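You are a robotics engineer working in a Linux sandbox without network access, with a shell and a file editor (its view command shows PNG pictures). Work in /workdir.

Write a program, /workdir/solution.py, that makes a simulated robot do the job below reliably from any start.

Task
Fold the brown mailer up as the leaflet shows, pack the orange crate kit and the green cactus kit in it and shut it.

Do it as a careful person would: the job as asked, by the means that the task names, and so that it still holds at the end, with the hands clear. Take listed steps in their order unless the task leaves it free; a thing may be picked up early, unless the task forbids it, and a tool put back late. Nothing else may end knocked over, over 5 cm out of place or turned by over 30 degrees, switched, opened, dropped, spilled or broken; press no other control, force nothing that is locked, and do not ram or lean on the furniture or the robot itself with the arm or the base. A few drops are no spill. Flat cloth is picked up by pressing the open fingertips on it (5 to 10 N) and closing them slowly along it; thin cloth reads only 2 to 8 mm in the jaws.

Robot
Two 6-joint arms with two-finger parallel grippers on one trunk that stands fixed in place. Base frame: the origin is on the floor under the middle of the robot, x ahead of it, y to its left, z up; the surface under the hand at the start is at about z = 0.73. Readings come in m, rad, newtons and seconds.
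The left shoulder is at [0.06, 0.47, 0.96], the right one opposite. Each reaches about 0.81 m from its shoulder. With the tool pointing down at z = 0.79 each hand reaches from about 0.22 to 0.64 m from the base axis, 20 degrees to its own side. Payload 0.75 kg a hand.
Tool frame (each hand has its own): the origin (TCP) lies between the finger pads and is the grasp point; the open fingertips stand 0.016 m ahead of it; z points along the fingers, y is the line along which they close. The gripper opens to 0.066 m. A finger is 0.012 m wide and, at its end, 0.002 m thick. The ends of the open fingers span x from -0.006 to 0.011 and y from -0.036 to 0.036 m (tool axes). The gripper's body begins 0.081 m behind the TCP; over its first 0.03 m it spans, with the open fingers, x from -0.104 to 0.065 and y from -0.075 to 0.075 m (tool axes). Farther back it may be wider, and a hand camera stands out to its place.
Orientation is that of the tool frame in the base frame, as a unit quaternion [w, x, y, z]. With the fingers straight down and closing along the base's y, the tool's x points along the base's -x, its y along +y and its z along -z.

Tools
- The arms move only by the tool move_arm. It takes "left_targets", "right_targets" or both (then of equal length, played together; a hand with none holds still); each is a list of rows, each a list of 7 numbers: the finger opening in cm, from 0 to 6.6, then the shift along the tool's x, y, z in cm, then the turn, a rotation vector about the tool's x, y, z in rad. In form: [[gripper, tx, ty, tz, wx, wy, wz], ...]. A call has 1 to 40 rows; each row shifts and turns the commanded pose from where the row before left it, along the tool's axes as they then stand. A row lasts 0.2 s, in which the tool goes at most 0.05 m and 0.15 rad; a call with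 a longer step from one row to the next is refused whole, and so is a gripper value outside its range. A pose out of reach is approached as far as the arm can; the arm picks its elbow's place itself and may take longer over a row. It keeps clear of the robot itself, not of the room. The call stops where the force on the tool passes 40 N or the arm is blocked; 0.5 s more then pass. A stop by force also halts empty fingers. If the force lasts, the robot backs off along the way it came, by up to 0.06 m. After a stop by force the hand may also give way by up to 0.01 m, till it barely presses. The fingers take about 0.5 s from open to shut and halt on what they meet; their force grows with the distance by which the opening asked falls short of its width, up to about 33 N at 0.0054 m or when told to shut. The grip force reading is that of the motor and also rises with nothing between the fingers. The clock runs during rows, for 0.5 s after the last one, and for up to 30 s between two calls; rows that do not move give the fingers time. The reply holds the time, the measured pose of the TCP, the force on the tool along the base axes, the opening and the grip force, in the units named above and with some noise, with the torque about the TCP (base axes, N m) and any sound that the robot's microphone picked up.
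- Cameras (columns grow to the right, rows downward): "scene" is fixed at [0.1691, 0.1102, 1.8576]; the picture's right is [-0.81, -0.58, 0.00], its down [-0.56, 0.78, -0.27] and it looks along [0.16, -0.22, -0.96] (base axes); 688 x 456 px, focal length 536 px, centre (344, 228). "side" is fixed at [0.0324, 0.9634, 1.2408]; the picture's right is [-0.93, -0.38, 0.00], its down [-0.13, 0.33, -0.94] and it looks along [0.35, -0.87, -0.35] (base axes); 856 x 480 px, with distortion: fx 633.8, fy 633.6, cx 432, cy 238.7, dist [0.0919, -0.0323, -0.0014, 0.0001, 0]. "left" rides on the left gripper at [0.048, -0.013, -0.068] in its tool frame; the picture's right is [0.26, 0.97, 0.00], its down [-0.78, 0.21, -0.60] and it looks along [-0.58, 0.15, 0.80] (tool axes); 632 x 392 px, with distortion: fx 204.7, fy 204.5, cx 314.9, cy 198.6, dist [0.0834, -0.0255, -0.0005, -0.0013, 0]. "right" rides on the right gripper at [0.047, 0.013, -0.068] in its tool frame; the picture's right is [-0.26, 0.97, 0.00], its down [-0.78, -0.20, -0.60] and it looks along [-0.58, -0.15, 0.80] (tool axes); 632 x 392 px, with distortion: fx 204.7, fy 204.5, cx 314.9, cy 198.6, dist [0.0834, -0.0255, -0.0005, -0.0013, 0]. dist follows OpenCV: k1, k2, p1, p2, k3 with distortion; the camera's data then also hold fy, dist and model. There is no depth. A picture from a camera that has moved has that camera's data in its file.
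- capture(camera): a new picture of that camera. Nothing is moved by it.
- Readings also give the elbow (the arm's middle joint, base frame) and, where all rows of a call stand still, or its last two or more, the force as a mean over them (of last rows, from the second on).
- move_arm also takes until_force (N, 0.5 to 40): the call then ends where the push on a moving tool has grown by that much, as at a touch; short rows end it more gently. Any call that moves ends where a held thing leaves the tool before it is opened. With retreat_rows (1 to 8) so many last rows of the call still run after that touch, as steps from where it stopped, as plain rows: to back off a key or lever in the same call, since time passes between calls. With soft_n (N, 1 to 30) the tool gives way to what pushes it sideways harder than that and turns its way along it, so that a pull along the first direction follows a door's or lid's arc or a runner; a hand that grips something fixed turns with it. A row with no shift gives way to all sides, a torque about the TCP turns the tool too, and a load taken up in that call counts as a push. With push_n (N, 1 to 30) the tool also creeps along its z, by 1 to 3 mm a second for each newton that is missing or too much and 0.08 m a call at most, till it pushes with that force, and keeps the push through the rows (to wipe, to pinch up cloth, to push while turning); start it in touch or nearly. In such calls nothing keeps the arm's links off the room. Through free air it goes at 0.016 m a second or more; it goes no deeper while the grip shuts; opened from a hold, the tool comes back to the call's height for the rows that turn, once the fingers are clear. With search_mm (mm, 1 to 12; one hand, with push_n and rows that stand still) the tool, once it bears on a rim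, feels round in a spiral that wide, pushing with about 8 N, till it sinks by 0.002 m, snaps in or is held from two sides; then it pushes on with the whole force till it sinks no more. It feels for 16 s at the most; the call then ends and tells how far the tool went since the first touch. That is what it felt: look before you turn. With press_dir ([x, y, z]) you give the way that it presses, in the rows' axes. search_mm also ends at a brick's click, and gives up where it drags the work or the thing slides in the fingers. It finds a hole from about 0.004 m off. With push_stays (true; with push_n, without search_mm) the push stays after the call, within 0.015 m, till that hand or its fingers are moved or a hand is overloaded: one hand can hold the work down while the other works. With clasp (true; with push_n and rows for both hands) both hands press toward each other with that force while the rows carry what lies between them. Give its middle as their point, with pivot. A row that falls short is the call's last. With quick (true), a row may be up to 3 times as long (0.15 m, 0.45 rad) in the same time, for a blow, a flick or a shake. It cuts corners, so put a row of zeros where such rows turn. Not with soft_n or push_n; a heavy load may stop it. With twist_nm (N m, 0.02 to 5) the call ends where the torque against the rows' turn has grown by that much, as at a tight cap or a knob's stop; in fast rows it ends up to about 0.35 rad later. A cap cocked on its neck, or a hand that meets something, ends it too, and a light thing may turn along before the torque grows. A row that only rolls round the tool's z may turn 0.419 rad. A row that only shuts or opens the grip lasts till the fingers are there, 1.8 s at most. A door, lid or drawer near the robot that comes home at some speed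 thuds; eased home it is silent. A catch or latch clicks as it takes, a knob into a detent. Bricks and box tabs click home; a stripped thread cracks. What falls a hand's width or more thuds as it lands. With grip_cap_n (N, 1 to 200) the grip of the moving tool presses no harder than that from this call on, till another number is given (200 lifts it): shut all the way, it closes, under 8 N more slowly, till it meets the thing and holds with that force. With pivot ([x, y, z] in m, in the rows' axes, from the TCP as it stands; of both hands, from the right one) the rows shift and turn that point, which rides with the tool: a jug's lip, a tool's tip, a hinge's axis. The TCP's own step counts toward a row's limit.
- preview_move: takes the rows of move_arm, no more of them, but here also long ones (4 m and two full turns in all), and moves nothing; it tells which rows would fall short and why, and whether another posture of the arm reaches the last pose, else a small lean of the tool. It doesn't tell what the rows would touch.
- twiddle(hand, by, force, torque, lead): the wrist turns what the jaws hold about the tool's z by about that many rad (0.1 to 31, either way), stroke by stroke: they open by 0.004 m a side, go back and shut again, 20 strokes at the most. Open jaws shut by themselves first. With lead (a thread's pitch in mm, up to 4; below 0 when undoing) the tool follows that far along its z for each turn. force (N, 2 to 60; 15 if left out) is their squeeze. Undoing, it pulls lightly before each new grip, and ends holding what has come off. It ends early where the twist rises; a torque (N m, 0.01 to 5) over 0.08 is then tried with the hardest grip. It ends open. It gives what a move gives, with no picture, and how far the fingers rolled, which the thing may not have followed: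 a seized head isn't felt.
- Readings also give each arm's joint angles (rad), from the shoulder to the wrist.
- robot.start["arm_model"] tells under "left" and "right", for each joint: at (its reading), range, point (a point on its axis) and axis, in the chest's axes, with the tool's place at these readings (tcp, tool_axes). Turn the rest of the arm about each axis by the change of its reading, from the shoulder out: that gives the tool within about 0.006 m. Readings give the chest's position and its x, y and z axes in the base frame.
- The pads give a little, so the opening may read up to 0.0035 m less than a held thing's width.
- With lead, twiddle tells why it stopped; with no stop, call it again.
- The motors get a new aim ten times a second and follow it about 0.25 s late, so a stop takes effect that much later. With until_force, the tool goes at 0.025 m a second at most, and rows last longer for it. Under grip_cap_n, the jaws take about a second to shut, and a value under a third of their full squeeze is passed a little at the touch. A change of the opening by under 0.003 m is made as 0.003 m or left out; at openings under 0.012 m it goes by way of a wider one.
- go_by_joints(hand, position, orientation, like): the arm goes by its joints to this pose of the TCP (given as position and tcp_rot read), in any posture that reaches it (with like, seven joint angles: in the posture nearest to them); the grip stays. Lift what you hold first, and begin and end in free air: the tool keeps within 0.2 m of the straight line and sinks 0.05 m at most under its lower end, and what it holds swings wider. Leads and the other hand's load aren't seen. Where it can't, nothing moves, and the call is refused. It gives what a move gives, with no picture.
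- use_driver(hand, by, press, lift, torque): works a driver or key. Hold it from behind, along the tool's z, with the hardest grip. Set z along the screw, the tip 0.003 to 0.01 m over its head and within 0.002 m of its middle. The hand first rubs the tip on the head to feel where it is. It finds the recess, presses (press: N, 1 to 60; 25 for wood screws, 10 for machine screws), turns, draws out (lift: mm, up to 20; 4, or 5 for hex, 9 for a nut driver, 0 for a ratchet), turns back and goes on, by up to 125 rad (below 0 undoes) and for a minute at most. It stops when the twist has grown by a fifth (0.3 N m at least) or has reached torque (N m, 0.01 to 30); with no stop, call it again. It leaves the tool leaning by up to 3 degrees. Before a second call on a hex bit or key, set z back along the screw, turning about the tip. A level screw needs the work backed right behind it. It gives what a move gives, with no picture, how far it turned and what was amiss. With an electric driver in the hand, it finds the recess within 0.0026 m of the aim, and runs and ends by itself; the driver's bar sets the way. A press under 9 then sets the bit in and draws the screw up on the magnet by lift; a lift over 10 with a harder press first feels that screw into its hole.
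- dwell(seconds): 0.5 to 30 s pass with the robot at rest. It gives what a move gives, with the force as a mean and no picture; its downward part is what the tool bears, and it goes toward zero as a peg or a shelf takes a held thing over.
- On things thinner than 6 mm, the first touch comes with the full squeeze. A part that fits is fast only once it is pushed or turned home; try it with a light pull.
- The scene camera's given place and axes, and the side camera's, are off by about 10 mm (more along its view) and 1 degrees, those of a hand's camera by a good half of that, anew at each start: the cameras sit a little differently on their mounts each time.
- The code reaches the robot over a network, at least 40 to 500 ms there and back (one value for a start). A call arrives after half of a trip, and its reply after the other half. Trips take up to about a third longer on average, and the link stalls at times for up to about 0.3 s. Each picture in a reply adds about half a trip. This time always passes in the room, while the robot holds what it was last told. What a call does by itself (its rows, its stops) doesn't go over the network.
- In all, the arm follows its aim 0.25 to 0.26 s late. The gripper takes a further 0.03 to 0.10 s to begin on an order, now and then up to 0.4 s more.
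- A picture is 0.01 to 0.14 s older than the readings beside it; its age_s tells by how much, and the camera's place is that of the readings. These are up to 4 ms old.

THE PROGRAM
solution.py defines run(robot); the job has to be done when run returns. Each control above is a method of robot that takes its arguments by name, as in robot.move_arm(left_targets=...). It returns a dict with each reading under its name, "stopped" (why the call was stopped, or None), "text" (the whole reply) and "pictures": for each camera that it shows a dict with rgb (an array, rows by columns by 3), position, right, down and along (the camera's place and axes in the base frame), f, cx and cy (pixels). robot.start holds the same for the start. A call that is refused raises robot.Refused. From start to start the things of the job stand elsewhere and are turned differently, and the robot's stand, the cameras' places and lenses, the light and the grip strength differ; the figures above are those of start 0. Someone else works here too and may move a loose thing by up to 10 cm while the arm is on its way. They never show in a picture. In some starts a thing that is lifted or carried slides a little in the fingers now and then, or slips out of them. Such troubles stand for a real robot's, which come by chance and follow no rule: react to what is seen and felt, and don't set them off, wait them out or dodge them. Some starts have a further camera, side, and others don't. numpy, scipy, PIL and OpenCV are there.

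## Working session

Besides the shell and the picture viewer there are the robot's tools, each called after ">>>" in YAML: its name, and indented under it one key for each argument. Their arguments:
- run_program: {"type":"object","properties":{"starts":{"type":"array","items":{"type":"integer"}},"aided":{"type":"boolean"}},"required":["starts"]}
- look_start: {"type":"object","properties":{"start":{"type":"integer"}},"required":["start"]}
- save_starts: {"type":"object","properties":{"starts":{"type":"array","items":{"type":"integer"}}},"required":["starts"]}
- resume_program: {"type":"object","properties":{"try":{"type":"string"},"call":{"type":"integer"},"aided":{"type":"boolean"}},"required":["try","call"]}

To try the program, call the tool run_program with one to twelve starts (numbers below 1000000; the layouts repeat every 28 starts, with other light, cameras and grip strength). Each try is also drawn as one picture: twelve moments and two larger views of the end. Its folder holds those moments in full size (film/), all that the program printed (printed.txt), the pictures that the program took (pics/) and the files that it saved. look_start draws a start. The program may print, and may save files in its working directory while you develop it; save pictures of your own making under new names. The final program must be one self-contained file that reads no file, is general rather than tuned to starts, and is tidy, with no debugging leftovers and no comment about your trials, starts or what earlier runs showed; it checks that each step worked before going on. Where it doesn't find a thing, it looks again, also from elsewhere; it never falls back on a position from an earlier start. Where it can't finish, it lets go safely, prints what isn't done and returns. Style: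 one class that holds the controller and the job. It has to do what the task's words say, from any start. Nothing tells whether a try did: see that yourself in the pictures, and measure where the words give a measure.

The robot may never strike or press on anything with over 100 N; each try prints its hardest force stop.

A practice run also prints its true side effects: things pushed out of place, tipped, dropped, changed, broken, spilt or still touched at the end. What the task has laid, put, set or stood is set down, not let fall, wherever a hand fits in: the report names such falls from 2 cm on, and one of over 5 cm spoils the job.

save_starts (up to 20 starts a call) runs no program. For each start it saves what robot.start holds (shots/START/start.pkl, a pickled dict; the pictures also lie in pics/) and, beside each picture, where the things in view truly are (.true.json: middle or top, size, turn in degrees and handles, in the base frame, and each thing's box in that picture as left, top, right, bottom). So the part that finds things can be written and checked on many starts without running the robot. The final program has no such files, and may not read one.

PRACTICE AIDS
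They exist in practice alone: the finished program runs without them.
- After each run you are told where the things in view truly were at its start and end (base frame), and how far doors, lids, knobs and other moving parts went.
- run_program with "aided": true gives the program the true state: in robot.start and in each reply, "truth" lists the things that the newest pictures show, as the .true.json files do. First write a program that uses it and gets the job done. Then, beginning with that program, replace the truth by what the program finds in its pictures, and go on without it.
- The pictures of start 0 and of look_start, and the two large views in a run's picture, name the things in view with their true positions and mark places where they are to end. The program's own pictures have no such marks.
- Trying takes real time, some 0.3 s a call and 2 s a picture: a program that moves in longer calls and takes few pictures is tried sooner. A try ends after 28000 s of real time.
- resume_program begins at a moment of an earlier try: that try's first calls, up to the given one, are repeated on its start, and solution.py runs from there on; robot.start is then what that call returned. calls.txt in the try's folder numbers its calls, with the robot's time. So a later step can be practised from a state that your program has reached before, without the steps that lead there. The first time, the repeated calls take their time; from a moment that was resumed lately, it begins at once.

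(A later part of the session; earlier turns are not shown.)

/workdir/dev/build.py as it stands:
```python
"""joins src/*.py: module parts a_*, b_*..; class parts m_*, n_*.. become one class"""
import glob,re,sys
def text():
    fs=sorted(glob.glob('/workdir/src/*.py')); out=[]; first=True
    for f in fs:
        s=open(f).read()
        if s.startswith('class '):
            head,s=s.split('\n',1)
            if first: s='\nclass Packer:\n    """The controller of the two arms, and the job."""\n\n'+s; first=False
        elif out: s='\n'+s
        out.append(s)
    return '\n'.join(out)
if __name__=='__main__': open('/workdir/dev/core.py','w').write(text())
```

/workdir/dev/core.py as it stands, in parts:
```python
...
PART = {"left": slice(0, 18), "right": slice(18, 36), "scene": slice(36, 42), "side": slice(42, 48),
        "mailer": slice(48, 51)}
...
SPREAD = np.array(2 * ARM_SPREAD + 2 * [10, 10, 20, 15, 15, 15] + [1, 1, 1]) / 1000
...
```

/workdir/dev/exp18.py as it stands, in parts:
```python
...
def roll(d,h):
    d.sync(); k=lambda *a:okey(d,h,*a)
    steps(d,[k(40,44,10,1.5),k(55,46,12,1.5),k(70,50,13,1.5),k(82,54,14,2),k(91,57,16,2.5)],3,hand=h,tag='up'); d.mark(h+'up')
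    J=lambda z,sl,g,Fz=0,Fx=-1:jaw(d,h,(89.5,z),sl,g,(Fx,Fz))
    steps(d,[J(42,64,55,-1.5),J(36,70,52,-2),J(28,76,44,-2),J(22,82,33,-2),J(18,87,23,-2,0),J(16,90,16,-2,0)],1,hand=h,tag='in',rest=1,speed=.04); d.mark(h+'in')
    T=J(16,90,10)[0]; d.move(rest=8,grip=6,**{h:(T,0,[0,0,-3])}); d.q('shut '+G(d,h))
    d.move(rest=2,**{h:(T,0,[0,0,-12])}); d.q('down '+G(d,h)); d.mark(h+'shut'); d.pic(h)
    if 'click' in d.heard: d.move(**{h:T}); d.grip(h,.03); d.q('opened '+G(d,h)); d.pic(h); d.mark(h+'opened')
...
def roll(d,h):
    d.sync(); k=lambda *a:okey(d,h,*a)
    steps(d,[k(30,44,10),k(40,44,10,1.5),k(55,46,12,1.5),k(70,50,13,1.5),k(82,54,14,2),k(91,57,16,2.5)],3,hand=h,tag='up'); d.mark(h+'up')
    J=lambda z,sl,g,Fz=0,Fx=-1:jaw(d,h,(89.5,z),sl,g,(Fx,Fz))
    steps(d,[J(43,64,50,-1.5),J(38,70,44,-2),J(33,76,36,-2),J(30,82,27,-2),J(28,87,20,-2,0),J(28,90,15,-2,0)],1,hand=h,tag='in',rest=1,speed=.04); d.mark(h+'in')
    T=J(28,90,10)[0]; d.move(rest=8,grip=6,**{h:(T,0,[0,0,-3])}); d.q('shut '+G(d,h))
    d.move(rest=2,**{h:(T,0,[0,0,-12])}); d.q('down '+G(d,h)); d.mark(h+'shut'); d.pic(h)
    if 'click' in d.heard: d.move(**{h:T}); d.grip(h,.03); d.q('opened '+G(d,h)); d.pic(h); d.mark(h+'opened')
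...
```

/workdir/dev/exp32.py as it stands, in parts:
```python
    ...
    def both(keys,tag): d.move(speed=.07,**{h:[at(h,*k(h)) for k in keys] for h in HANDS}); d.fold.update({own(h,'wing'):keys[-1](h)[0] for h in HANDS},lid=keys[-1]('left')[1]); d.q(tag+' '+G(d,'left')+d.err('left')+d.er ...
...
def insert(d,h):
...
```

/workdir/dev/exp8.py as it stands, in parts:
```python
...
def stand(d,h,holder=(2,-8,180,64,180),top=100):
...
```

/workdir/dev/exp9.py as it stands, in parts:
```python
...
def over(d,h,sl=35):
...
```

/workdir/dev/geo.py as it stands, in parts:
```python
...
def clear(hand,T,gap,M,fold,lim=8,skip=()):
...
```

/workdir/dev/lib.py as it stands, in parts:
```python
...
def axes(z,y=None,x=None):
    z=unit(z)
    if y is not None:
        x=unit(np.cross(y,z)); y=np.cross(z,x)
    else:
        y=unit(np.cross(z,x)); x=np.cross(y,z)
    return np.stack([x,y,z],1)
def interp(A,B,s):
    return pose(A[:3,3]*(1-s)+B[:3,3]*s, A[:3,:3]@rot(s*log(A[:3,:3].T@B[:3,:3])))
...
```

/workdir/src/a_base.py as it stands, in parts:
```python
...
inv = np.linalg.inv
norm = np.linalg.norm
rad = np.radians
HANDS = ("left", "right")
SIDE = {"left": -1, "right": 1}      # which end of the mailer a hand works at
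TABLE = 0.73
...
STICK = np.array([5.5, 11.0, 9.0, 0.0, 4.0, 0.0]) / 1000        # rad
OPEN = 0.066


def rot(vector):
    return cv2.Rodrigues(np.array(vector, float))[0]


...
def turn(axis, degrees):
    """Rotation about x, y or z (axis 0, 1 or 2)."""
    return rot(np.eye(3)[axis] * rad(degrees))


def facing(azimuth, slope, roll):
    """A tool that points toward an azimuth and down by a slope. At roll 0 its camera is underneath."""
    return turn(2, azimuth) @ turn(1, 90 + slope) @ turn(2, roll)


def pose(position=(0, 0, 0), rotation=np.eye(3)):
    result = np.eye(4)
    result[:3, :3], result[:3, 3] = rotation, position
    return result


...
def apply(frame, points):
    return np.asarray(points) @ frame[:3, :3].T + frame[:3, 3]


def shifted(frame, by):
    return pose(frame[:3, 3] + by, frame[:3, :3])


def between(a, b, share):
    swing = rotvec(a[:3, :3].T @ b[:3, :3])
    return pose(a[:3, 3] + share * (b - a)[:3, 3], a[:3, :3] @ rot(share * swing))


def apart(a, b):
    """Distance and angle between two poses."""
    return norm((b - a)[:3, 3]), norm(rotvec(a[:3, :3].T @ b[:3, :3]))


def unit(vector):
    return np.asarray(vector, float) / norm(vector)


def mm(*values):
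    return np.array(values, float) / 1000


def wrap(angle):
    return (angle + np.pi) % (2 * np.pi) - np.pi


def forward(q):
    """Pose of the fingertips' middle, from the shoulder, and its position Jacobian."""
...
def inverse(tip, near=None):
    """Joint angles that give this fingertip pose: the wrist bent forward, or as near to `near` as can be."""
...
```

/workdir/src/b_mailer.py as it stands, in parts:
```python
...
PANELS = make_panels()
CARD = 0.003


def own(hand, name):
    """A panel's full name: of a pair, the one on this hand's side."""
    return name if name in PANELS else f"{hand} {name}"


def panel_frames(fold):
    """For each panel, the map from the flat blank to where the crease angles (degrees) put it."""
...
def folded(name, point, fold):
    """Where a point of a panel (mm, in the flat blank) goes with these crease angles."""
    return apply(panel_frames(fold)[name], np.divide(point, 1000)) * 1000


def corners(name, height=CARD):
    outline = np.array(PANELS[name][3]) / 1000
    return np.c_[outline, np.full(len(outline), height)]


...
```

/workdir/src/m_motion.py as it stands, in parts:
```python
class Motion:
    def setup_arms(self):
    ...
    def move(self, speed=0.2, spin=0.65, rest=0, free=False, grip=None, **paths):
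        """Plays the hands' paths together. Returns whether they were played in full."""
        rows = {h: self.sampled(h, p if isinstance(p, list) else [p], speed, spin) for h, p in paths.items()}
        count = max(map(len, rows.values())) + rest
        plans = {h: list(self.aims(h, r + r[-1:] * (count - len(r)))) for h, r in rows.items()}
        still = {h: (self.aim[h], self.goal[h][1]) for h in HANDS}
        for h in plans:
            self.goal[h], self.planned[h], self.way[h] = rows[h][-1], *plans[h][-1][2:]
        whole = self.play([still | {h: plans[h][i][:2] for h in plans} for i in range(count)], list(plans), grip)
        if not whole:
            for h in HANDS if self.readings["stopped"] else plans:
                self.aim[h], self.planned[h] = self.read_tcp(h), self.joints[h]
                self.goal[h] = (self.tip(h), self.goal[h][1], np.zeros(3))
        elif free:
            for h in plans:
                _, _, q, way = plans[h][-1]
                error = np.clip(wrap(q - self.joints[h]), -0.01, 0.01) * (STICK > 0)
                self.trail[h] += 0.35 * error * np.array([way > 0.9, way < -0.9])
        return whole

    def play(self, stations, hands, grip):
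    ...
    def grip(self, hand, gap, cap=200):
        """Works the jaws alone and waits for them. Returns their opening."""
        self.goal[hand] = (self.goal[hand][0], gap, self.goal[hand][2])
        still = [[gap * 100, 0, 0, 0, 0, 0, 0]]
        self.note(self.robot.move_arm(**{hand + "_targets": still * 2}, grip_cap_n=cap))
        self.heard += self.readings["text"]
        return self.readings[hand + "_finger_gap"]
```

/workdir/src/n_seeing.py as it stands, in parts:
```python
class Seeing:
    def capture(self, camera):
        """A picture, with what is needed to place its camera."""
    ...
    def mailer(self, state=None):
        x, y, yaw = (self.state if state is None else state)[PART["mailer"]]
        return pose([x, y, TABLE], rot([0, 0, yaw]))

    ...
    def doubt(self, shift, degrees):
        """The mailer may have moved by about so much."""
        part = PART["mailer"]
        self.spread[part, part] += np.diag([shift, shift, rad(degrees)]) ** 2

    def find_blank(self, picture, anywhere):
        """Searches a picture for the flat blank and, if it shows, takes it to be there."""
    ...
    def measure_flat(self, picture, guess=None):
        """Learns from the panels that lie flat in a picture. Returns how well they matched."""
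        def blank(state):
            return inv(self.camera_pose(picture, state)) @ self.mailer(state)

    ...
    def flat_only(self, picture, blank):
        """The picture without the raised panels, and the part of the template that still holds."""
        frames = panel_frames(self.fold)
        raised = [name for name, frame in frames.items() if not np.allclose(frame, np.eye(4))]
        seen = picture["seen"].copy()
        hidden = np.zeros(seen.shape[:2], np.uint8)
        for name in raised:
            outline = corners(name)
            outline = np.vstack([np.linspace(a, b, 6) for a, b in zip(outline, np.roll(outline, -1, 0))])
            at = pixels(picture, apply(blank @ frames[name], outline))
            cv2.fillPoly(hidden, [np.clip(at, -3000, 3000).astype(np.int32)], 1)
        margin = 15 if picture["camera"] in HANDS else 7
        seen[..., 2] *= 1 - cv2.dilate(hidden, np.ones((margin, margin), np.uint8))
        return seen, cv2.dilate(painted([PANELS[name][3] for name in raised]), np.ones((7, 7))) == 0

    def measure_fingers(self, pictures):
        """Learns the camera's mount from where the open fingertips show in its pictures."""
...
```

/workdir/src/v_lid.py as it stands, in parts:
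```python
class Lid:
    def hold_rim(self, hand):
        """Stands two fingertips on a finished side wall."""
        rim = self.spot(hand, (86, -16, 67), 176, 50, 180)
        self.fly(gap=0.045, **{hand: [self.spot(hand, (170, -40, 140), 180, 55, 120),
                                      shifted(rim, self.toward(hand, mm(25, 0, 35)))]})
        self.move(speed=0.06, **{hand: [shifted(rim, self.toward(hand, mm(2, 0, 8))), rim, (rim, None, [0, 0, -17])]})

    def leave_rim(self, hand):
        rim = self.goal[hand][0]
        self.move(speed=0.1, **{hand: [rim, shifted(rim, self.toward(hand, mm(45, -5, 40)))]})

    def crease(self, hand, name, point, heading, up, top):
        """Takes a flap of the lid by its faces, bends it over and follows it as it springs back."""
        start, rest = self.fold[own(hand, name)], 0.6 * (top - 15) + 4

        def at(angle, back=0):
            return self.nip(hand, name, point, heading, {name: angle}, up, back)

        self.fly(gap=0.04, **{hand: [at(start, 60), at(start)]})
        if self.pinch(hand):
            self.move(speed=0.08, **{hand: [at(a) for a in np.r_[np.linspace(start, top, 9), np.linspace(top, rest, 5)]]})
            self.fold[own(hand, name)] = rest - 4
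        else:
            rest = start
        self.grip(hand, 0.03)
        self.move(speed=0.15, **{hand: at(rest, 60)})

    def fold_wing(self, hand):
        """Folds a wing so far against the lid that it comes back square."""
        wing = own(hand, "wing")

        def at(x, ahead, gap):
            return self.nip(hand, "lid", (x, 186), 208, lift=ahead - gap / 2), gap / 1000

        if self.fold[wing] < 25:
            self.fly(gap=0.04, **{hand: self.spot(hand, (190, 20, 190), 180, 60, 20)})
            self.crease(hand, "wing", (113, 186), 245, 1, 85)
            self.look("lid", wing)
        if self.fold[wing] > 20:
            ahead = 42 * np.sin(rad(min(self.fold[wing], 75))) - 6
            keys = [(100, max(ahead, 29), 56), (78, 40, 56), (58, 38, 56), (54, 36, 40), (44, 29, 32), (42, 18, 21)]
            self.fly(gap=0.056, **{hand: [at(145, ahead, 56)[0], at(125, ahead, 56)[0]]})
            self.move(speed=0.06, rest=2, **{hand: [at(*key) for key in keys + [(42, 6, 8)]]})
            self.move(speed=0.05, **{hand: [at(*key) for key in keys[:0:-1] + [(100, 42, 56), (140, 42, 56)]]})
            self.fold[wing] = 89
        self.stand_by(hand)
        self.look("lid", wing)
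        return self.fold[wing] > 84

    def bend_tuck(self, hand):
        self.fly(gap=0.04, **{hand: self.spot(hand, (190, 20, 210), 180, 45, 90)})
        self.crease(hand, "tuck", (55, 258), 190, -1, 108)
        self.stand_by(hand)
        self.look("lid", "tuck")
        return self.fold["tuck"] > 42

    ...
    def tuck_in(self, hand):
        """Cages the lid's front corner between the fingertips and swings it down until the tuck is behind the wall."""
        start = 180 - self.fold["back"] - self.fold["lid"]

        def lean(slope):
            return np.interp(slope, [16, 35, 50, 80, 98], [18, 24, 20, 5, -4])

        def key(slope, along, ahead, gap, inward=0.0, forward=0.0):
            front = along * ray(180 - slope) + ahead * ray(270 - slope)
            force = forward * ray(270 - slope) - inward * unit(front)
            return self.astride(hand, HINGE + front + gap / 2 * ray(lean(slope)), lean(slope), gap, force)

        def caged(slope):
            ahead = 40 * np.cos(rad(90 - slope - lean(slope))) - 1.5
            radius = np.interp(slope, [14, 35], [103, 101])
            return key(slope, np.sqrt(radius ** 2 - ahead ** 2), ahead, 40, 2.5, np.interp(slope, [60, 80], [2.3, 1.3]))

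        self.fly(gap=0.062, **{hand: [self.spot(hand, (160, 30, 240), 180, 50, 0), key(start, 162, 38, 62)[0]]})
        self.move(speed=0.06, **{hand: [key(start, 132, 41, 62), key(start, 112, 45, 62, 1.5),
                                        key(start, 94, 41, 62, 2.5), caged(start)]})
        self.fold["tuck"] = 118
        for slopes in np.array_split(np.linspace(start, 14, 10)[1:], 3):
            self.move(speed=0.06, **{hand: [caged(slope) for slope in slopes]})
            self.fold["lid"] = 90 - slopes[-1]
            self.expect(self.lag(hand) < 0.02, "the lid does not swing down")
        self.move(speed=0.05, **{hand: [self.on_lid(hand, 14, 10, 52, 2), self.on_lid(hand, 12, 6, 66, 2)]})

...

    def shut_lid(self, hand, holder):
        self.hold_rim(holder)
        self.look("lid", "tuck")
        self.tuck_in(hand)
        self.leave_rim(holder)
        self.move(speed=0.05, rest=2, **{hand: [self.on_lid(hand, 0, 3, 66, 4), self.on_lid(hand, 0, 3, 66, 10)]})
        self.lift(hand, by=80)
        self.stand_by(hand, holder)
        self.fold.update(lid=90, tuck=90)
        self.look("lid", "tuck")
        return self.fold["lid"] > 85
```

View /workdir/tmp/a.png

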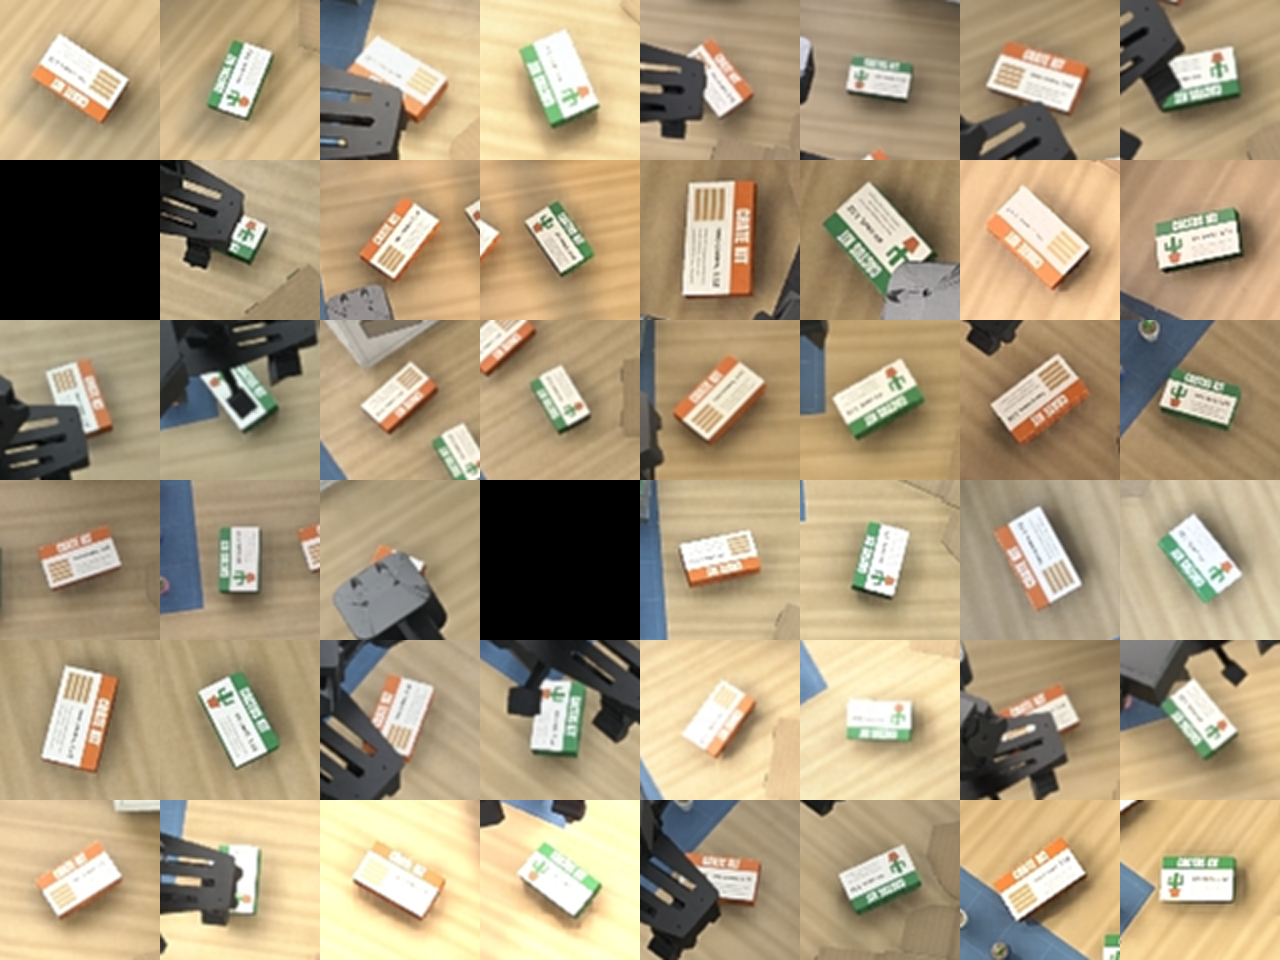

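```bash
cd /workdir && python3 - <<'E'
import re
p='src/m_motion.py'; s=open(p).read()
s=s.replace('''"""Plays the hands' paths together. Returns whether they were played in full."""''','''"""Plays the hands' paths together; a path that is not played in full is an error."""''')
s=s.replace('''                self.goal[h] = (self.tip(h), self.goal[h][1], np.zeros(3))
        elif free:
            for h in plans:
                _, _, q, way = plans[h][-1]
                error = np.clip(wrap(q - self.joints[h]), -0.01, 0.01) * (STICK > 0)
                self.trail[h] += 0.35 * error * np.array([way > 0.9, way < -0.9])
        return whole
''','''                self.goal[h] = (self.tip(h), self.goal[h][1], np.zeros(3))
            raise RuntimeError(self.readings["stopped"] or "a pose is out of reach")
        for h in plans if free else ():
            _, _, q, way = plans[h][-1]
            error = np.clip(wrap(q - self.joints[h]), -0.01, 0.01) * (STICK > 0)
            self.trail[h] += 0.35 * error * np.array([way > 0.9, way < -0.9])
''')
s+='''
    def lag(self, hand):
        return apart(self.tip(hand), self.goal[hand][0])[0]

    def at_ease(self, hand, frame):
        """Whether the arm takes this pose well within its limits, with the gripper off the robot's plate."""
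        q = inverse(inv(self.shoulder[hand]) @ frame)
        body = apply(frame, BODY)
        return (q[1] < 1.08 and 0.62 < q[2] < 2.85 and 0.35 < q[4] < 2.0 and max(abs(q[3]), abs(q[5])) < 2.8
                and np.all((body[:, 0] > PLATE[0]) | (body[:, 2] > PLATE[1])))
'''
open(p,'w').write(s)
p='src/a_base.py'; s=open(p).read()
s=s.replace('''OPEN = 0.066
''','''OPEN = 0.066
BODY = np.array([(-112, 0, -100), (-112, 0, -166), (60, 0, -80), (0, 75, -131), (0, -75, -131)]) / 1000
PLATE = (0.195, 0.85)                                           # the robot's own plate: up to this x and z
''')
s=s.replace('''def wrap(angle):''','''def ray(degrees):
    return np.array([np.cos(rad(degrees)), np.sin(rad(degrees))])


def raised(frame, height):
    return shifted(frame, mm(0, 0, height))


def expect(condition, trouble):
    if not condition:
        raise RuntimeError(trouble)


def wrap(angle):''')
open(p,'w').write(s)
p='src/b_mailer.py'; s=open(p).read()
s=s.replace('''CARD = 0.003
''','''CARD = 0.003
HINGE = np.array([56.5, 64.5])       # y and z of the lid's hinge in the finished box
''')
open(p,'w').write(s)
p='src/n_seeing.py'; s=open(p).read()
s=s.replace('raised = [name','lifted = [name').replace('for name in raised','for name in lifted')
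open(p,'w').write(s)
E
cat > src/o_hands.py <<'E'
WORK = pose([0.338, -0.045, TABLE], turn(2, -90))      # where the blank is folded: its lid away from the robot


class Hands:
    def spot(self, hand, point, azimuth=180, slope=90, roll=90, frame=None):
        """A fingertip pose in the mailer's frame (mm, degrees), given for the right hand, mirrored for the left."""
        mirror = np.diag([SIDE[hand], 1, 1])
        tool = mirror @ facing(azimuth, slope, roll) @ np.diag([1, SIDE[hand], 1])
        return (self.mailer() if frame is None else frame) @ pose(mirror @ mm(*point), tool)

    def toward(self, hand, vector):
        """A direction in the mailer's frame, given for the right hand, in base axes."""
        return self.mailer()[:3, :3] @ np.multiply(vector, [SIDE[hand], 1, 1])

    def beside(self, hand, frame, *by):
        return shifted(frame, self.toward(hand, mm(*by)))

    def angle(self, hand, name):
        return self.fold[own(hand, name)]

    def on(self, hand, name, point, change):
        """Where a point of a panel (mm, in the flat blank) goes if some creases change; all as for the right hand."""
        mirror = np.array([SIDE[hand], 1, 1])
        fold = self.fold | {own(hand, key): angle for key, angle in change.items()}
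        return folded(own(hand, name), point * mirror, fold) * mirror

    def nip(self, hand, name, point, heading, change=(), up=1, back=0, lift=0):
        """A pose with the pads on a panel's faces and the fingers pointing along a heading in its plane."""
        mirror = np.diag([SIDE[hand], 1, 1])
        along, across = np.r_[ray(heading), 0], np.array([0, 0, up])
        tool = mirror @ np.c_[np.cross(across, along), across, along] @ np.diag([1, SIDE[hand], 1])
        fold = self.fold | {own(hand, key): angle for key, angle in dict(change).items()}
        place = mirror @ (mm(*point, 1.5 + lift) - along * back / 1000)
        return self.mailer() @ panel_frames(fold)[own(hand, name)] @ pose(place, tool)

    def route(self, hand, frames):
        """These poses, with more between them so that the wrist's joints turn evenly and it never passes straight."""
        back = inv(self.shoulder[hand])
        last = self.goal[hand][0]
        q = inverse(back @ last, self.planned[hand])
        for frame in frames:
            end = inverse(back @ frame)
            count = int(np.abs(end - q)[3:].max() / 0.4) + 1
            for share in np.arange(1, count) / count:
                here, joints = back @ between(last, frame, share), q + share * (end - q)
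                for _ in range(6):
                    here[:3, :3] = between(here, forward(joints)[0], 0.6)[:3, :3]
                    joints[:3] = inverse(here)[:3]
                yield self.shoulder[hand] @ pose(here[:3, 3], forward(joints)[0][:3, :3])
            yield frame
            last, q = frame, end

    def fly(self, gap=None, rest=0, **goals):
        """A move through free air."""
        paths = {h: [(frame, gap) for frame in self.route(h, g if isinstance(g, list) else [g])]
                 for h, g in goals.items()}
        self.move(speed=0.24, spin=0.72, rest=rest, free=True, **paths)

    def stand_by(self, *hands):
        """Takes hands to where they are clear of the mailer and see it."""
        self.fly(gap=0.04, **{h: self.spot(h, (190, -10, 160), 180, 72, 60) for h in hands})

    def hold(self, hand, point, *tool, gap=0, force=16):
        """Presses the fingertips on the card that lies flat, after a last look from above."""
        self.fly(gap=gap, **{hand: raised(self.spot(hand, (*point, 3), *tool), 30)})
        self.look()
        frame = self.spot(hand, (*point, 3), *tool)
        self.move(speed=0.06, **{hand: [frame, (frame, gap, [0, 0, -force])]})

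    def lift(self, *hands, by=60):
        """Takes the force off, then rises."""
        self.move(speed=0.15, **{h: [self.goal[h][0], raised(self.goal[h][0], by)] for h in hands})

    def slide(self, hand, by):
        """Slides what the hand presses on. Returns how far the fingertips went."""
        frame, gap, force = self.goal[hand]
        start, end = self.tip(hand), shifted(frame, by)
        pull = force - 0.4 * force[2] * unit(by)
        self.move(speed=0.1, **{hand: [(frame, gap, pull), (end, gap, pull), (end, gap, force)]})
        return (self.tip(hand) - start)[:2, 3]

    def drag(self, hand, place, within=0.012):
        """Slides the mailer, under the hand that holds it, to a place that it is too far from."""
        way = place - self.state[PART["mailer"]][:2]
        if norm(way) > within:
            self.state[PART["mailer"]][:2] += self.slide(hand, np.r_[way, 0])
            self.doubt(0.004 + 0.05 * norm(way), 2 + 20 * norm(way))
            self.look()

    def pinch(self, hand):
        """Shuts the jaws. Returns whether there is one layer of card between them."""
        return 0.0008 < self.grip(hand, 0) < 0.004

    def swinger(self, hand, name, place, roll, slope=79):
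        """Makes key frames that put the outer pad's tip under a panel, at a radius and angle about its crease."""
        _, point, axis, _ = PANELS[own("right", name)]
        out = np.array([-axis[1], axis[0], 0])
        crease = np.r_[point + place * np.abs(axis), 0]
        azimuth = np.degrees(np.arctan2(-out[1], -out[0]))

        def key(radius, angle, height=0.0, push=0.0, gap=OPEN):
            root, tip = self.on(hand, name, crease + np.outer([0, radius], out), {name: angle})
            frame = self.spot(hand, tip + [0, 0, height], azimuth, slope, roll)
            across = frame[:3, 1] * np.sign(frame[2, 1])
            return shifted(frame, across * gap / 2), gap, self.toward(hand, push * unit(root - tip))
        return key

    def pry(self, hand, key, reach, degrees, squeeze):
        """Lifts a flat panel by its edge: the pad stands on the table, presses on the edge and swings up with it."""
        self.fly(gap=OPEN, **{hand: key(reach + 6, 0, 25)[0]})
        self.look()
        self.move(speed=0.04, **{hand: [key(reach + 6, 0, -2.5), key(reach + 1, 0, -2.5)]})
        frame, gap, force = self.goal[OTHER[hand]]

        def braced(*keys):
            return {hand: list(keys), OTHER[hand]: [(frame, gap, force - 0.8 * k[2] * [1, 1, 0]) for k in keys]}

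        self.move(**braced(*[key(reach, 0, -2, push) for push in np.linspace(0, squeeze, 4)[1:]]))
        self.move(**braced(*[key(reach, angle, 0, squeeze) for angle in np.linspace(5, degrees, int(degrees / 6))]))
        self.move(**braced(key(reach, degrees), key(reach + 10, degrees, 4), key(reach + 20, degrees, 8)))

    def crease(self, hand, name, point, heading, up, top, rest):
        """Takes a flap by its faces, bends it to `top` and follows it as it springs back to `rest`."""
        def at(angle, back=0):
            return self.nip(hand, name, point, heading, {name: angle}, up, back)

        self.fly(gap=0.04, **{hand: at(self.angle(hand, name), 60)})
        self.look(own(hand, name))
        start = self.angle(hand, name)
        self.move(speed=0.12, **{hand: [at(start, 50), at(start)]})
        expect(self.pinch(hand), f"the jaws missed the {name}")
        self.move(speed=0.08, **{hand: [at(a) for a in np.r_[np.linspace(start, top, 9), np.linspace(top, rest, 5)]]})
        self.fold[own(hand, name)] = rest
        self.grip(hand, 0.03)
        self.move(speed=0.15, **{hand: at(rest, 60)})

    def withdraw(self):
        """Lets go of everything and backs both hands out, along their fingers, to above the mailer."""
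        self.move(rest=2, **{h: (self.goal[h][0], min(max(self.goal[h][1], self.readings[h + "_finger_gap"] + 0.008), OPEN))
                             for h in HANDS})
        for hand in sorted(HANDS, key=lambda h: -self.tip(h)[2, 3]):
            frame = self.goal[hand][0]
            here = apply(inv(self.mailer()), frame[:3, 3])
            if abs(here[0]) < 0.17 or here[2] < 0.1:
                back = np.clip((0.11 - here[2]) / max(-frame[2, 2], 0.1), 0.05, 0.11)
                frame = frame @ pose([0, 0, -back])
                frame = shifted(frame, [0, 0, max(TABLE + 0.11 - frame[2, 3], 0)])
                self.move(speed=0.1, **{hand: frame})
            self.fly(**{hand: shifted(frame, [0, -SIDE[hand] * 0.06, 0.02])})
        self.fly(gap=0.04, **{h: self.spot(h, (230, 20, 170), 180, 75, 60, WORK) for h in HANDS})
E
sed -i 's/^SIDE = {"left": -1, "right": 1}.*/&\nOTHER = {"left": "right", "right": "left"}/' src/a_base.py
cat > src/p_blank.py <<'E'
VIEWS = [((120, 0, 170), 180, 90, 45), ((150, 40, 60), 180, 90, 0), ((130, 90, 70), 180, 85, -55),
         ((110, 30, 75), 205, 58, 50), ((140, 30, 60), 180, 85, 130), ((120, 30, 85), 95, 62, 40)]


def centred(yaw):
    """The flat blank, turned to this yaw, midway between the robot and the leaflet."""
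    outline = np.vstack([corners(name) for name in PANELS]) @ rot([0, 0, yaw]).T
    return pose([0.421, WORK[1, 3], TABLE] - (outline.min(0) + outline.max(0)) * [0.5, 0.5, 0], rot([0, 0, yaw]))


class Blank:
    def step_aside(self, *hands):
        """Clears the view from above; the hands' own cameras then look across the table."""
        self.fly(gap=OPEN, rest=1, **{h: self.spot(h, (400, -30, 200), 180, 85, 0, WORK) for h in hands})

    def find_mailer(self):
        """Searches the whole table for the flat blank."""
        self.step_aside(*HANDS)
        scene = self.capture("scene")
        score, *place = self.find_blank(scene, True)
        self.state[PART["mailer"]] = place
        self.doubt(0.03, 5)
        return self.measure_flat(scene) > 0.3

    def calibrate(self):
        """Learns how the arms and cameras differ from their readings, from views of the flat blank."""
        pictures = [self.capture("scene")]
        for view in VIEWS:
            self.fly(gap=OPEN, rest=2, **{h: self.spot(h, *view, WORK) for h in HANDS})
            pictures += [self.capture(h) for h in HANDS]
        for hand in HANDS:
            self.measure_fingers([p for p in pictures if p["camera"] == hand])
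        matched = {"scene": 0, "left": 0, "right": 0}
        for picture in pictures:
            guess = None if matched[picture["camera"]] else self.find_blank(picture, False)[1:]
            matched[picture["camera"]] += self.measure_flat(picture, guess) > 0.3
        self.probe(f"calibrated {matched}")
        return min(matched[h] for h in HANDS) >= 3

    def in_place(self):
        distance, angle = apart(self.mailer(), WORK)
        return distance < 0.015 and angle < rad(4)

    def place_blank(self):
        """Slides the flat blank to the middle with one hand, then turns it square under both."""
        for _ in range(8):
            yaw = self.state[PART["mailer"]][2]
            swing = np.clip(wrap(rad(-90) - yaw), -rad(50), rad(50))
            hub = apply(self.mailer(), mm(0, 55, 3))
            if self.in_place():
                return True
            if apart(self.mailer(), centred(yaw))[0] > 0.04:
                hand = min(HANDS, key=lambda h: norm(hub - self.shoulder[h][:3, 3]))
                self.press_blank({hand: hub}, [centred(yaw)])
            else:
                arm = np.r_[0.075 * ray(90 - np.degrees(swing) / 2), 0]
                self.press_blank({h: hub - SIDE[h] * arm for h in HANDS},
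                                 [between(self.mailer(), centred(yaw + share * swing), share) for share in (0.25, 0.5, 0.75, 1)])
        return self.in_place()

    def press_blank(self, points, places):
        """Presses on the flat blank at these points and takes it through these poses."""
        start, down = self.mailer(), np.array([0, 0, -14.0])
        frames = {h: pose(point, self.spot(h, point, 180, 68, 90, WORK)[:3, :3]) for h, point in points.items()}
        self.fly(gap=0, **{h: [raised(frames[h], 90), raised(frames[h], 45)] if h in frames
                           else self.spot(h, (260, 20, 150), 180, 75, 60, WORK) for h in HANDS})
        self.look()
        paths = {}
        for hand, frame in frames.items():
            point = apply(inv(start), frame[:3, 3])
            track = [pose(apply(place, point), frame[:3, :3]) for place in [self.mailer()] + places]
            pulls = [down - 0.4 * down[2] * (b - a)[:3, 3] / (norm((b - a)[:3, 3]) + 0.0005) for a, b in zip(track, track[1:])]
            paths[hand] = [track[0], (track[0], 0, down)], [(f, 0, p) for f, p in zip(track, pulls[:1] + pulls)]
        self.move(speed=0.06, **{h: path[0] for h, path in paths.items()})
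        self.move_in_step({h: path[1] for h, path in paths.items()})
        self.lift(*frames, by=70)
        self.state[PART["mailer"]] = *places[-1][:2, 3], np.arctan2(places[-1][1, 0], places[-1][0, 0])
        self.doubt(0.015, 6)
        self.look()

    def move_in_step(self, paths):
        """Plays equally long lists of key frames so that the hands pass their keys together."""
        rows = {h: [path[0]] for h, path in paths.items()}
        for i in range(1, len(next(iter(paths.values())))):
            count = int(max(apart(path[i - 1][0], path[i][0])[0] for path in paths.values()) / 0.016) + 1
            for hand, path in paths.items():
                rows[hand] += [(between(path[i - 1][0], path[i][0], (n + 1) / count), *path[i][1:]) for n in range(count)]
        self.move(**rows)
E
cat > src/q_kits.py <<'E'
# A kit: its length, width and height (m), and its place across the box (mm).
KITS = {"orange": (0.085, 0.050, 0.017, 27), "green": (0.075, 0.045, 0.018, -29)}
PARKING = [(0.35, 0.29), (0.35, 0.41), (0.35, 0.47)]
RELAY = (0.36, 0.0)


def kit_grasp(tilt, roll=180):
    """The fingertips on a kit's long sides. A kit's frame lies under its middle, with y along it."""
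    return pose(mm(0, -0.2 * tilt, 7), facing(90, 90 - tilt, roll))


class Kits:
    def grasps(self, hand, kit, tilts=(13, -13, 25, -25, 35, -35)):
        """The ways in which a hand can take this kit, the least tilted first: the kit's frame and the grasp in it."""
        ways = [(kit @ pose(rotation=turn(2, half)), kit_grasp(tilt)) for tilt in tilts for half in (0, 180)]
        return [(k, g) for k, g in ways if self.at_ease(hand, k @ g) and self.at_ease(hand, raised(k @ g, 60))]

    def take(self, hand, name, kit, grasp):
        """Takes a kit from the table, after a last look from just above it."""
        self.fly(gap=OPEN, rest=1, **{hand: [raised(kit @ grasp, 110), raised(kit @ grasp, 45)]})
        seen = self.find_kit(name, hand, kit)
        expect(apart(seen, kit)[0] < 0.03 and apart(seen, kit)[1] < 0.4, f"the {name} kit has been moved")
        self.move(speed=0.08, rest=1, **{hand: [raised(seen @ grasp, 28), seen @ grasp]})
        self.grip(hand, 0, 14)
        expect(self.holds(hand, name), f"the jaws missed the {name} kit")
        self.move(speed=0.1, **{hand: raised(seen @ grasp, 25)})

    def holds(self, hand, name):
        return abs(self.readings[hand + "_finger_gap"] - KITS[name][1]) < 0.005

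    def set_down(self, hand, name, frame):
        """Lowers a kit straight onto its place and opens the jaws a little."""
        self.move(speed=0.08, rest=2, **{hand: raised(frame, -1)})
        expect(self.holds(hand, name), f"the {name} kit slipped out")
        self.grip(hand, KITS[name][1] + 0.007)

    def park(self, name):
        """Brings a kit to the left hand's side of the table, clear of the blank."""
        for _ in range(4):
            kit, other = self.locate_kit(name), self.kits.get(next(k for k in KITS if k != name))
            if kit[1, 3] > 0.26 and 0.3 < kit[0, 3] < 0.4 and self.grasps("left", kit, [13]):
                return True
            hand = next((h for h in HANDS if self.grasps(h, kit)), None)
            if hand is None:
                self.pull_near(name, kit)
                continue
            free = [p for p in PARKING if other is None or norm(other[:2, 3] - p) > 0.115]
            place = free[0] if hand == "left" else RELAY
            kit, grasp = self.grasps(hand, kit)[0]
            puts = [pose([*place, TABLE + 0.001], turn(2, yaw)) for yaw in (-90, -135, -45, 180, 0, 135, 45, 90)]
            put = next(p for p in puts if self.at_ease(hand, p @ grasp) and self.grasps("left", p, [13]))
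            self.take(hand, name, kit, grasp)
            self.fly(**{hand: [raised(self.goal[hand][0], 10), raised(put @ grasp, 35)]})
            self.set_down(hand, name, put @ grasp)
            self.lift(hand, by=90)
            self.kits[name] = put
        return False

    def pull_near(self, name, kit):
        """Draws a kit that is out of the jaws' reach nearer, under the fingertips."""
        hand = min(HANDS, key=lambda h: norm((kit - self.shoulder[h])[:2, 3]))
        way = (self.shoulder[hand] - kit)[:3, 3] * [1, 1, 0]
        tool = facing(np.degrees(np.arctan2(-way[1], -way[0])), 52, 0)
        top = pose(kit[:3, 3] + [0, 0, KITS[name][2] + 0.003], tool)
        self.fly(gap=0.02, rest=1, **{hand: [raised(top, 90), raised(top, 40)]})
        top = shifted(top, (self.find_kit(name, hand, kit) - kit)[:3, 3])
        self.move(speed=0.06, **{hand: [top, (top, None, [0, 0, -7])]})
        self.slide(hand, unit(way) * np.clip(norm(way) - 0.56, 0.04, 0.12))
        self.lift(hand, by=90)

    def pack(self, name):
        """Lays a kit on the floor of the box, lengthwise from front to back."""
        def put():
            return self.mailer() @ pose(mm(KITS[name][3], 5, 3)) @ grasp

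        expect(self.park(name), f"the {name} kit cannot be reached")
        ways = self.grasps("left", self.kits[name], [13])
        kit, grasp = min(ways, key=lambda way: apart(way[0], self.mailer())[1])
        self.take("left", name, kit, grasp)
        self.fly(rest=1, left=[self.beside("left", put(), 190, -15, 30), self.beside("left", put(), 190, -40, 88)])
        expect(self.holds("left", name), f"the {name} kit slipped out")
        self.look()
        self.fly(left=self.beside("left", put(), 0, -22, 85))
        self.move(speed=0.08, left=put() @ pose(mm(0, 0, -55)))
        self.set_down("left", name, put())
        self.move(speed=0.1, left=[put() @ pose(mm(0, 0, -50)), self.beside("left", put(), 0, -35, 85)])
        self.fly(left=self.beside("left", put(), 170, -50, 110))
        self.stand_by("left")
        self.look()
        return self.packed(name)
E
cat > src/r_walls.py <<'E'
BOX_AT = (0.378, -0.05)          # once the lid is up, there is room for the hands between the box and the robot
# Pushing the lid over from behind. By the back wall's angle: the fingertip's radius, azimuth, slope and roll.
PUSH = np.array([(42, 104, 189, 14, 24), (60, 90, 196, 16, 22), (80, 72, 201, 22, 24), (100, 60, 202, 23, 24),
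                 (120, 55, 205, 28, 24), (140, 52, 206, 33, 27), (170, 50, 207, 39, 28)], float)


class Walls:
    def lift_lid(self):
        """Bends a wing up as a handle and lifts the lid and the back wall by it."""
        def handle(back, gap=0, depth=22):
            point = self.on("right", "wing", (76.5 + depth, 180, 1.5), {"back": back, "wing": 90})
            return self.spot("right", point, 90, 84 - 0.62 * back, 0), gap

        key = self.swinger("right", "wing", 183, 90)
        self.fly(gap=OPEN, left=self.spot("left", (100, 100, 120), 160, 70, 70),
                 right=self.spot("right", (150, 120, 90), 180, 79, 90))
        self.hold("left", (40, 170), 150, 57, 60)
        self.fold.update(back=0, lid=0)
        if self.fold["right wing"] < 20:
            self.pry("right", key, 55.5, 80, 9)
            self.fold["right wing"] = 36
        self.fly(gap=OPEN, right=key(75, 45, 15)[0])
        self.look("right wing")
        expect(self.fold["right wing"] > 15, "the wing did not come up")
        self.move(speed=0.15, right=[key(72, 8), key(45, 12)])
        self.move(speed=0.08, right=[key(45, 35, gap=0.06), key(45, 55, gap=0.05), key(45, 70, gap=0.04),
                                     handle(0, 0.02, 30), handle(0, 0.012)])
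        self.fold["right wing"] = 90
        expect(self.pinch("right"), "the jaws missed the wing")
        self.lift("left", by=30)
        self.hold("left", (55, -20), 175, 58, 0)
        self.move(speed=0.07, rest=10, right=[handle(a) for a in np.linspace(0, 98, 11)[1:]])
        self.move(speed=0.07, right=[handle(a) for a in np.linspace(98, 45, 6)[1:]])
        self.grip("right", 0.03)
        self.fold.update({"back": 42, "right wing": 52})
        self.move(right=(handle(45)[0] @ pose(mm(0, 0, -60)), 0.05))
        self.stand_by("right")
        self.look("back", "right wing")
        if self.fold["back"] > 30:
            self.drag("left", BOX_AT)
        self.lift("left", by=50)
        self.stand_by("left")
        return self.fold["back"] > 30

    def lever_front(self):
        """Starts the front wall: one fingertip stands on the floor while the other squeezes the edge and tilts up."""
        def edge(radius, height):
            return self.swinger("right", "front", 45, -90, 81)(radius, 0, height)[0]

        def tilted(angle, gap=0.065):
            tool = self.spot("right", (0, 0, 0), 90, 87.4 + angle, -90)[:3, :3]
            across = tool[:, 1] * np.sign(tool[:, 1] @ out)
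            return pose(pad - across * 0.033 if angle < 0 else pad - out * 0.0655 + mm(0, 0, 3) + across * gap / 2, tool)

        self.fly(gap=OPEN, left=self.spot("left", (170, -20, 110), 180, 80, 0),
                 right=[self.spot("right", (130, -20, 130), 180, 85, 0), self.spot("right", (60, -80, 80), 90, 85, -90),
                        edge(72.5, 25)])
        self.look()
        self.move(speed=0.04, right=[edge(72.5, -1.5), edge(54.5, -1.5)])
        out, down, tip = self.toward("right", [0, -1, 0]), np.array([0, 0, -19.0]), self.tip("right")
        pad = np.r_[(tip[:3, 3] + tip[:3, 1] * np.sign(tip[:3, 1] @ out) * 0.033)[:2], TABLE]
        self.move(right=[(tilted(-5), OPEN, down / 2), (tilted(-2), OPEN, down), (tilted(0), OPEN, down)])
        for top in (26, 36, 36):
            self.move(grip=9, right=(tilted(0), 0.044, down))
            gap = self.readings["right_finger_gap"]
            self.move(grip=15, spin=0.5, rest=2, right=[(tilted(a, gap), 0.044, down) for a in np.linspace(1.5, top, 7)])
            self.move(spin=0.6, right=[(tilted(top - 14, gap), 0.044, down), (tilted(top - 20), OPEN, down),
                                       (tilted(0), OPEN, down)])
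        self.move(grip=200, speed=0.1, right=[tilted(0), shifted(tilted(0), out * 0.008 + mm(0, 0, 50))])
        self.fold["front"] = 23
        self.fly(right=[self.spot("right", (110, -70, 100), 90, 85, -90), self.spot("right", (160, -20, 130), 180, 85, 0)])
        self.look("front")
        return self.fold["front"] > 12

    def fold_back(self):
        """Pushes the back wall far over; the lid meets the holding hand and bends back instead of going along."""
        def at(angle, x=48):
            radius, *tool = (np.interp(angle, PUSH[:, 0], column) for column in PUSH.T[1:])
            point = self.on("right", "back", (x, 56.5 + radius, -3), {"back": angle})
            push = np.interp(angle, [start, 90, 115, 130], [0, 2, 2.5, 5])
            return self.spot("right", point, *tool), 0, push * self.toward("right", turn(0, angle)[:, 2])

        start = min(self.fold["back"], self.fold["back"] + self.fold["lid"] / 2)
        self.fly(gap=0, right=[self.spot("right", (170, 0, 120), 190, 60, 60),
                               self.spot("right", (180, 80, 110), 190, 30, 40), at(start - 10, 170)[0]],
                 left=[self.spot("left", (130, -30, 110), 180, 80, 0), self.spot("left", (30, -45, 80), 90, 65, -90)])
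        self.hold("left", (0, -40), 90, 56, -90, force=20)
        self.drag("left", BOX_AT, 0.025)
        self.move(speed=0.1, right=[at(start - 10, 160)[0], at(start - 10)[0]])
        self.move(speed=0.07, rest=15, right=[at(a) for a in np.linspace(start, 165, 14)])
        self.move(speed=0.1, right=[at(a)[0] for a in np.linspace(165, 66, 8)[1:]])
        self.move(right=at(66, 170)[0])
        self.fold.update(back=74, lid=-10)
        self.lift("left", by=75)
        self.fly(left=self.spot("left", (60, -95, 85), 90, 79, -90), right=self.spot("right", (190, 40, 120), 190, 40, 50))
        self.look("back", "lid")
        return self.fold["back"] > 64

    def fold_front(self):
        """Sweeps the front wall up and far over."""
        def at(angle, gap=OPEN, off=0, depth=14):
            key = self.swinger("left", "front", 55, -90)
            if angle >= 79:
                return key(63.5 - depth, angle, gap=gap)[:2]
            frame = key(63.5, angle, gap=gap)[0]
            across = frame[:3, 1] * np.sign(frame[2, 1])
            frame = shifted(frame, (frame[:3, 2] * depth - across * off) / 1000)
            return shifted(frame, [0, 0, max(TABLE + 0.001 - frame[2, 3] + across[2] * gap / 2, 0)]), gap

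        def push(angle):
            force = np.interp(angle, [start, start + 12], [0, 3]) * turn(0, -angle)[:, 2]
            force[1] += np.interp(angle, [20, 35, 70], [1.5, 2, 0])
            return *at(angle, np.interp(angle, [40, 90], [OPEN, 0.025])), self.toward("left", force)

        self.fly(left=self.spot("left", (55, -95, 85), 90, 79, -90),
                 right=[self.spot("right", (180, 30, 120), 190, 45, 55), self.spot("right", (100, 20, 90), 180, 55, 80)])
        self.hold("right", (70, 24), 178, 56, 83, force=21)
        start = self.fold["front"]
        self.move(speed=0.1, left=[at(start, off=9, depth=-25), at(start, off=9)])
        self.move(speed=0.07, rest=15, left=[push(a) for a in np.linspace(start, 155, 16)])
        self.move(speed=0.1, left=[at(a, 0.025) for a in np.linspace(155, 68, 6)[1:]] + [at(68, 0.025, depth=-25)])
        self.fold["front"] = 77
        self.fly(left=[self.spot("left", (130, -70, 130), 90, 79, -90), self.spot("left", (170, -20, 140), 180, 80, 0)])
        self.lift("right", by=75)
        self.stand_by(*HANDS)
        self.look("front")
        return self.fold["front"] > 64

    def hold_floor(self, hand, x, y, slope):
        """Stands two fingertips on the floor between the walls, and keeps the box in its place."""
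        self.fly(gap=0.026, **{hand: [self.spot(hand, (150, 0, 130), 180, 60, 90),
                                      self.spot(hand, (x + 25, y, 120), 180, slope, 180)]})
        self.hold(hand, (x, y), 180, slope, 180, gap=0.026, force=18)
        self.drag(hand, BOX_AT, 0.025)

    def leave_floor(self, hand):
        self.lift(hand, by=100)
        self.fly(**{hand: self.spot(hand, (150, 0, 130), 180, 60, 90)})

    def fold_ears(self, hand):
        """Folds one end's ears in, and lays the wing flat again that served as a handle."""
        wing, ears = own(hand, "wing"), [own(hand, wall + " ear") for wall in ("back", "front")]
        self.hold_floor(OTHER[hand], 5, -10, 72)
        if self.fold[wing] > 14:
            self.fly(**{hand: self.spot(hand, (190, 20, 190), 180, 60, 20)})
            self.crease(hand, "wing", (112, 186), 242, 1, -38, -5)
            self.stand_by(hand)
        self.fly(gap=0, **{hand: self.spot(hand, (190, 30, 85), 180, 31, 25)})
        for wall, ear in zip(("back", "front"), ears):
            if self.fold[ear] < 55:
                self.fold_ear(hand, wall)
        self.leave_floor(OTHER[hand])
        self.stand_by(*HANDS)
        self.look(wing, *ears, "back", "front")
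        return self.fold[wing] < 14 and min(self.fold[ear] for ear in ears) > 55

    def fold_ear(self, hand, wall):
        ear, sign = wall + " ear", 1 if wall == "back" else -1

        def at(angle, radius=40, *by):
            lean = np.interp(angle, [0, 40], [self.fold[wall], 85])
            point = self.on(hand, ear, (85 + radius, sign * 92.5, -3), {ear: angle, wall: lean})
            frame = self.spot(hand, point, 180 + sign * np.interp(angle, [0, 90, 150], [8, -5, -8]), 31, 25)
            return self.beside(hand, frame, *by) if by else frame

        self.fly(gap=0, **{hand: at(-28, 38, 55, 0, 25)})
        self.look(wall)
        self.move(speed=0.15, **{hand: at(-28, 38)})
        self.move(speed=0.07, **{hand: [at(a) for a in np.linspace(-10, 158, 12)]})
        self.move(speed=0.06, **{hand: [at(a) for a in np.linspace(158, 60, 5)[1:]]})
        self.move(**{hand: at(60, 40, 70, 0, 25)})
        self.fold[own(hand, ear)] = 78
        self.fold[wall] -= 6
E
cat > src/s_sides.py <<'E'
class Sides:
    def raise_side(self, hand):
        """Pries a side flap up and swings it against the ears; it springs back to where the jaws can get under it."""
        def under(outer, top, inner, along):
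            x, z = ([88, 1.5] + 63 * ray(outer) + 7 * ray(outer + top)
                    + along * ray(outer + top + inner) + 3.5 * ray(outer + top + inner - 90))
            return self.spot(hand, (x, 0, max(z, 3)), 180, 45, 90)

        outer, top, inner = (own(hand, name) for name in ("outer", "top", "inner"))
        self.fly(gap=OPEN, **{hand: self.spot(hand, (190, 0, 120), 180, 80, 90)})
        self.hold_floor(OTHER[hand], 15, -14, 68)
        if self.fold[inner] + self.fold[top] + 2 * self.fold[outer] < 7:
            self.pry(hand, self.swinger(hand, "inner", 0, 90), 62, 42, 8)
            self.fold[inner] = 10
        first = under(0, 0, 10, 50)
        self.fly(gap=0, **{hand: [self.spot(hand, (250, 0, 55), 180, 55, 90), self.beside(hand, first, 30, 0, -4)]})
        self.move(speed=0.07, **{hand: [raised(first, -4), under(6, 5, 20, 42), under(20, 8, 30, 38), under(40, 8, 30, 38),
                                        under(60, 8, 28, 38), under(80, 8, 28, 38)]})
        self.move(speed=0.12, **{hand: [under(60, 5, 20, 38), under(40, 0, 15, 38), under(30, 0, 10, 42)]})
        self.fold.update({outer: 32, top: 6, inner: 19})
        self.fly(gap=0.057, **{hand: [self.beside(hand, under(30, 0, 10, 42), 45, 0, -10),
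                                      self.spot(hand, (255, -10, 90), 180, 50, 90)]})
        self.look(outer, top, inner)
        if self.fold[outer] < 18:
            self.leave_floor(OTHER[hand])
        return self.fold[outer] >= 18

    def pull_upright(self, hand, wall, force):
        """Pinches a wall's ear from above and draws the wall upright by it; the pinch presses the box down."""
        ear, sign = wall + " ear", 1 if wall == "back" else -1

        def at(angle, height=0):
            point = self.on(hand, ear, (123, sign * (89 - 2.5 * sign), 1.5), {wall: angle, ear: 90})
            frame = self.spot(hand, point + [0, -0.18 * height, height], 180, 90, -90)
            return frame @ pose(rotation=turn(1, angle - 70 if wall == "back" else 98 - angle))

        self.fly(gap=0.056, **{hand: at(self.fold[wall], 45)})
        self.look(wall)
        start = self.fold[wall]
        self.move(speed=0.12, **{hand: [self.beside(hand, at(start), 3, 0, 0), (at(start), 0.012)]})
        expect(self.pinch(hand), f"the jaws missed the {ear}")
        self.move(speed=0.05, spin=0.4, rest=1,
                  **{hand: [(at(a), 0, [0, 0, -force * n / 3]) for n, a in enumerate(np.linspace(start, 94, 4))]})
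        self.fold[wall] = 92
        return at

    def roll_side(self, hand):
        """Stands the outer wall up, rolls the inner wall over the ears and presses its tabs into the floor."""
        holder, first = OTHER[hand], not self.latched
        if first:
            self.lift(holder, by=100)
            self.fly(gap=0.04, **{holder: [self.spot(holder, (70, -40, 140), 180, 85, 150),
                                           self.spot(holder, (90, -40, 140), 180, 90, 0)]})
            at = self.pull_upright(holder, "front", 3)
            self.move(speed=0.02, spin=0.2, **{holder: at(87)})
            self.grip(holder, 0.04)
            self.move(speed=0.1, **{holder: at(87, 45)})
            self.fold["front"] = 83
            self.pull_upright(holder, "back", 10)
        self.roll_over(hand)
        if first:
            self.move(**{holder: self.goal[holder][0]})
            self.grip(holder, 0.035)
            self.move(speed=0.1, **{holder: self.goal[holder][0] @ pose(mm(0, 0, -65))})
            self.fly(**{holder: self.spot(holder, (120, -40, 140), 180, 90, 0)})
        else:
            self.leave_floor(holder)
        self.stand_by(*HANDS)
        self.look(*(own(hand, name) for name in ("outer", "top", "inner")), "back", "front")
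        return hand in self.latched

    def roll_over(self, hand):
        def jaws(pad, slope, gap, force):
            x, z = pad + gap / 2 * ray(slope + 90)
            frame = self.spot(hand, (x, np.interp(slope, [58, 85], [-16, -9]), z), 180, slope, 90)
            frame = frame @ pose(rotation=turn(1, np.interp(slope, [50, 80], [-5, -21])))
            return frame, gap / 1000, self.toward(hand, [force[0], 0, force[1]])

        def swing(outer, slope, below, push=0.0):
            pad = [88, 1.5] + 63 * ray(outer) + 1.5 * ray(outer - 90) - below * ray(max(slope, outer))
            return jaws(np.maximum(pad, 1.5), slope, 57, push * ray(outer + 90))

        def close(height, slope, gap, down=2.0, inward=0.0):
            return jaws(np.array([89.5, height]), slope, gap, (-inward, -down))

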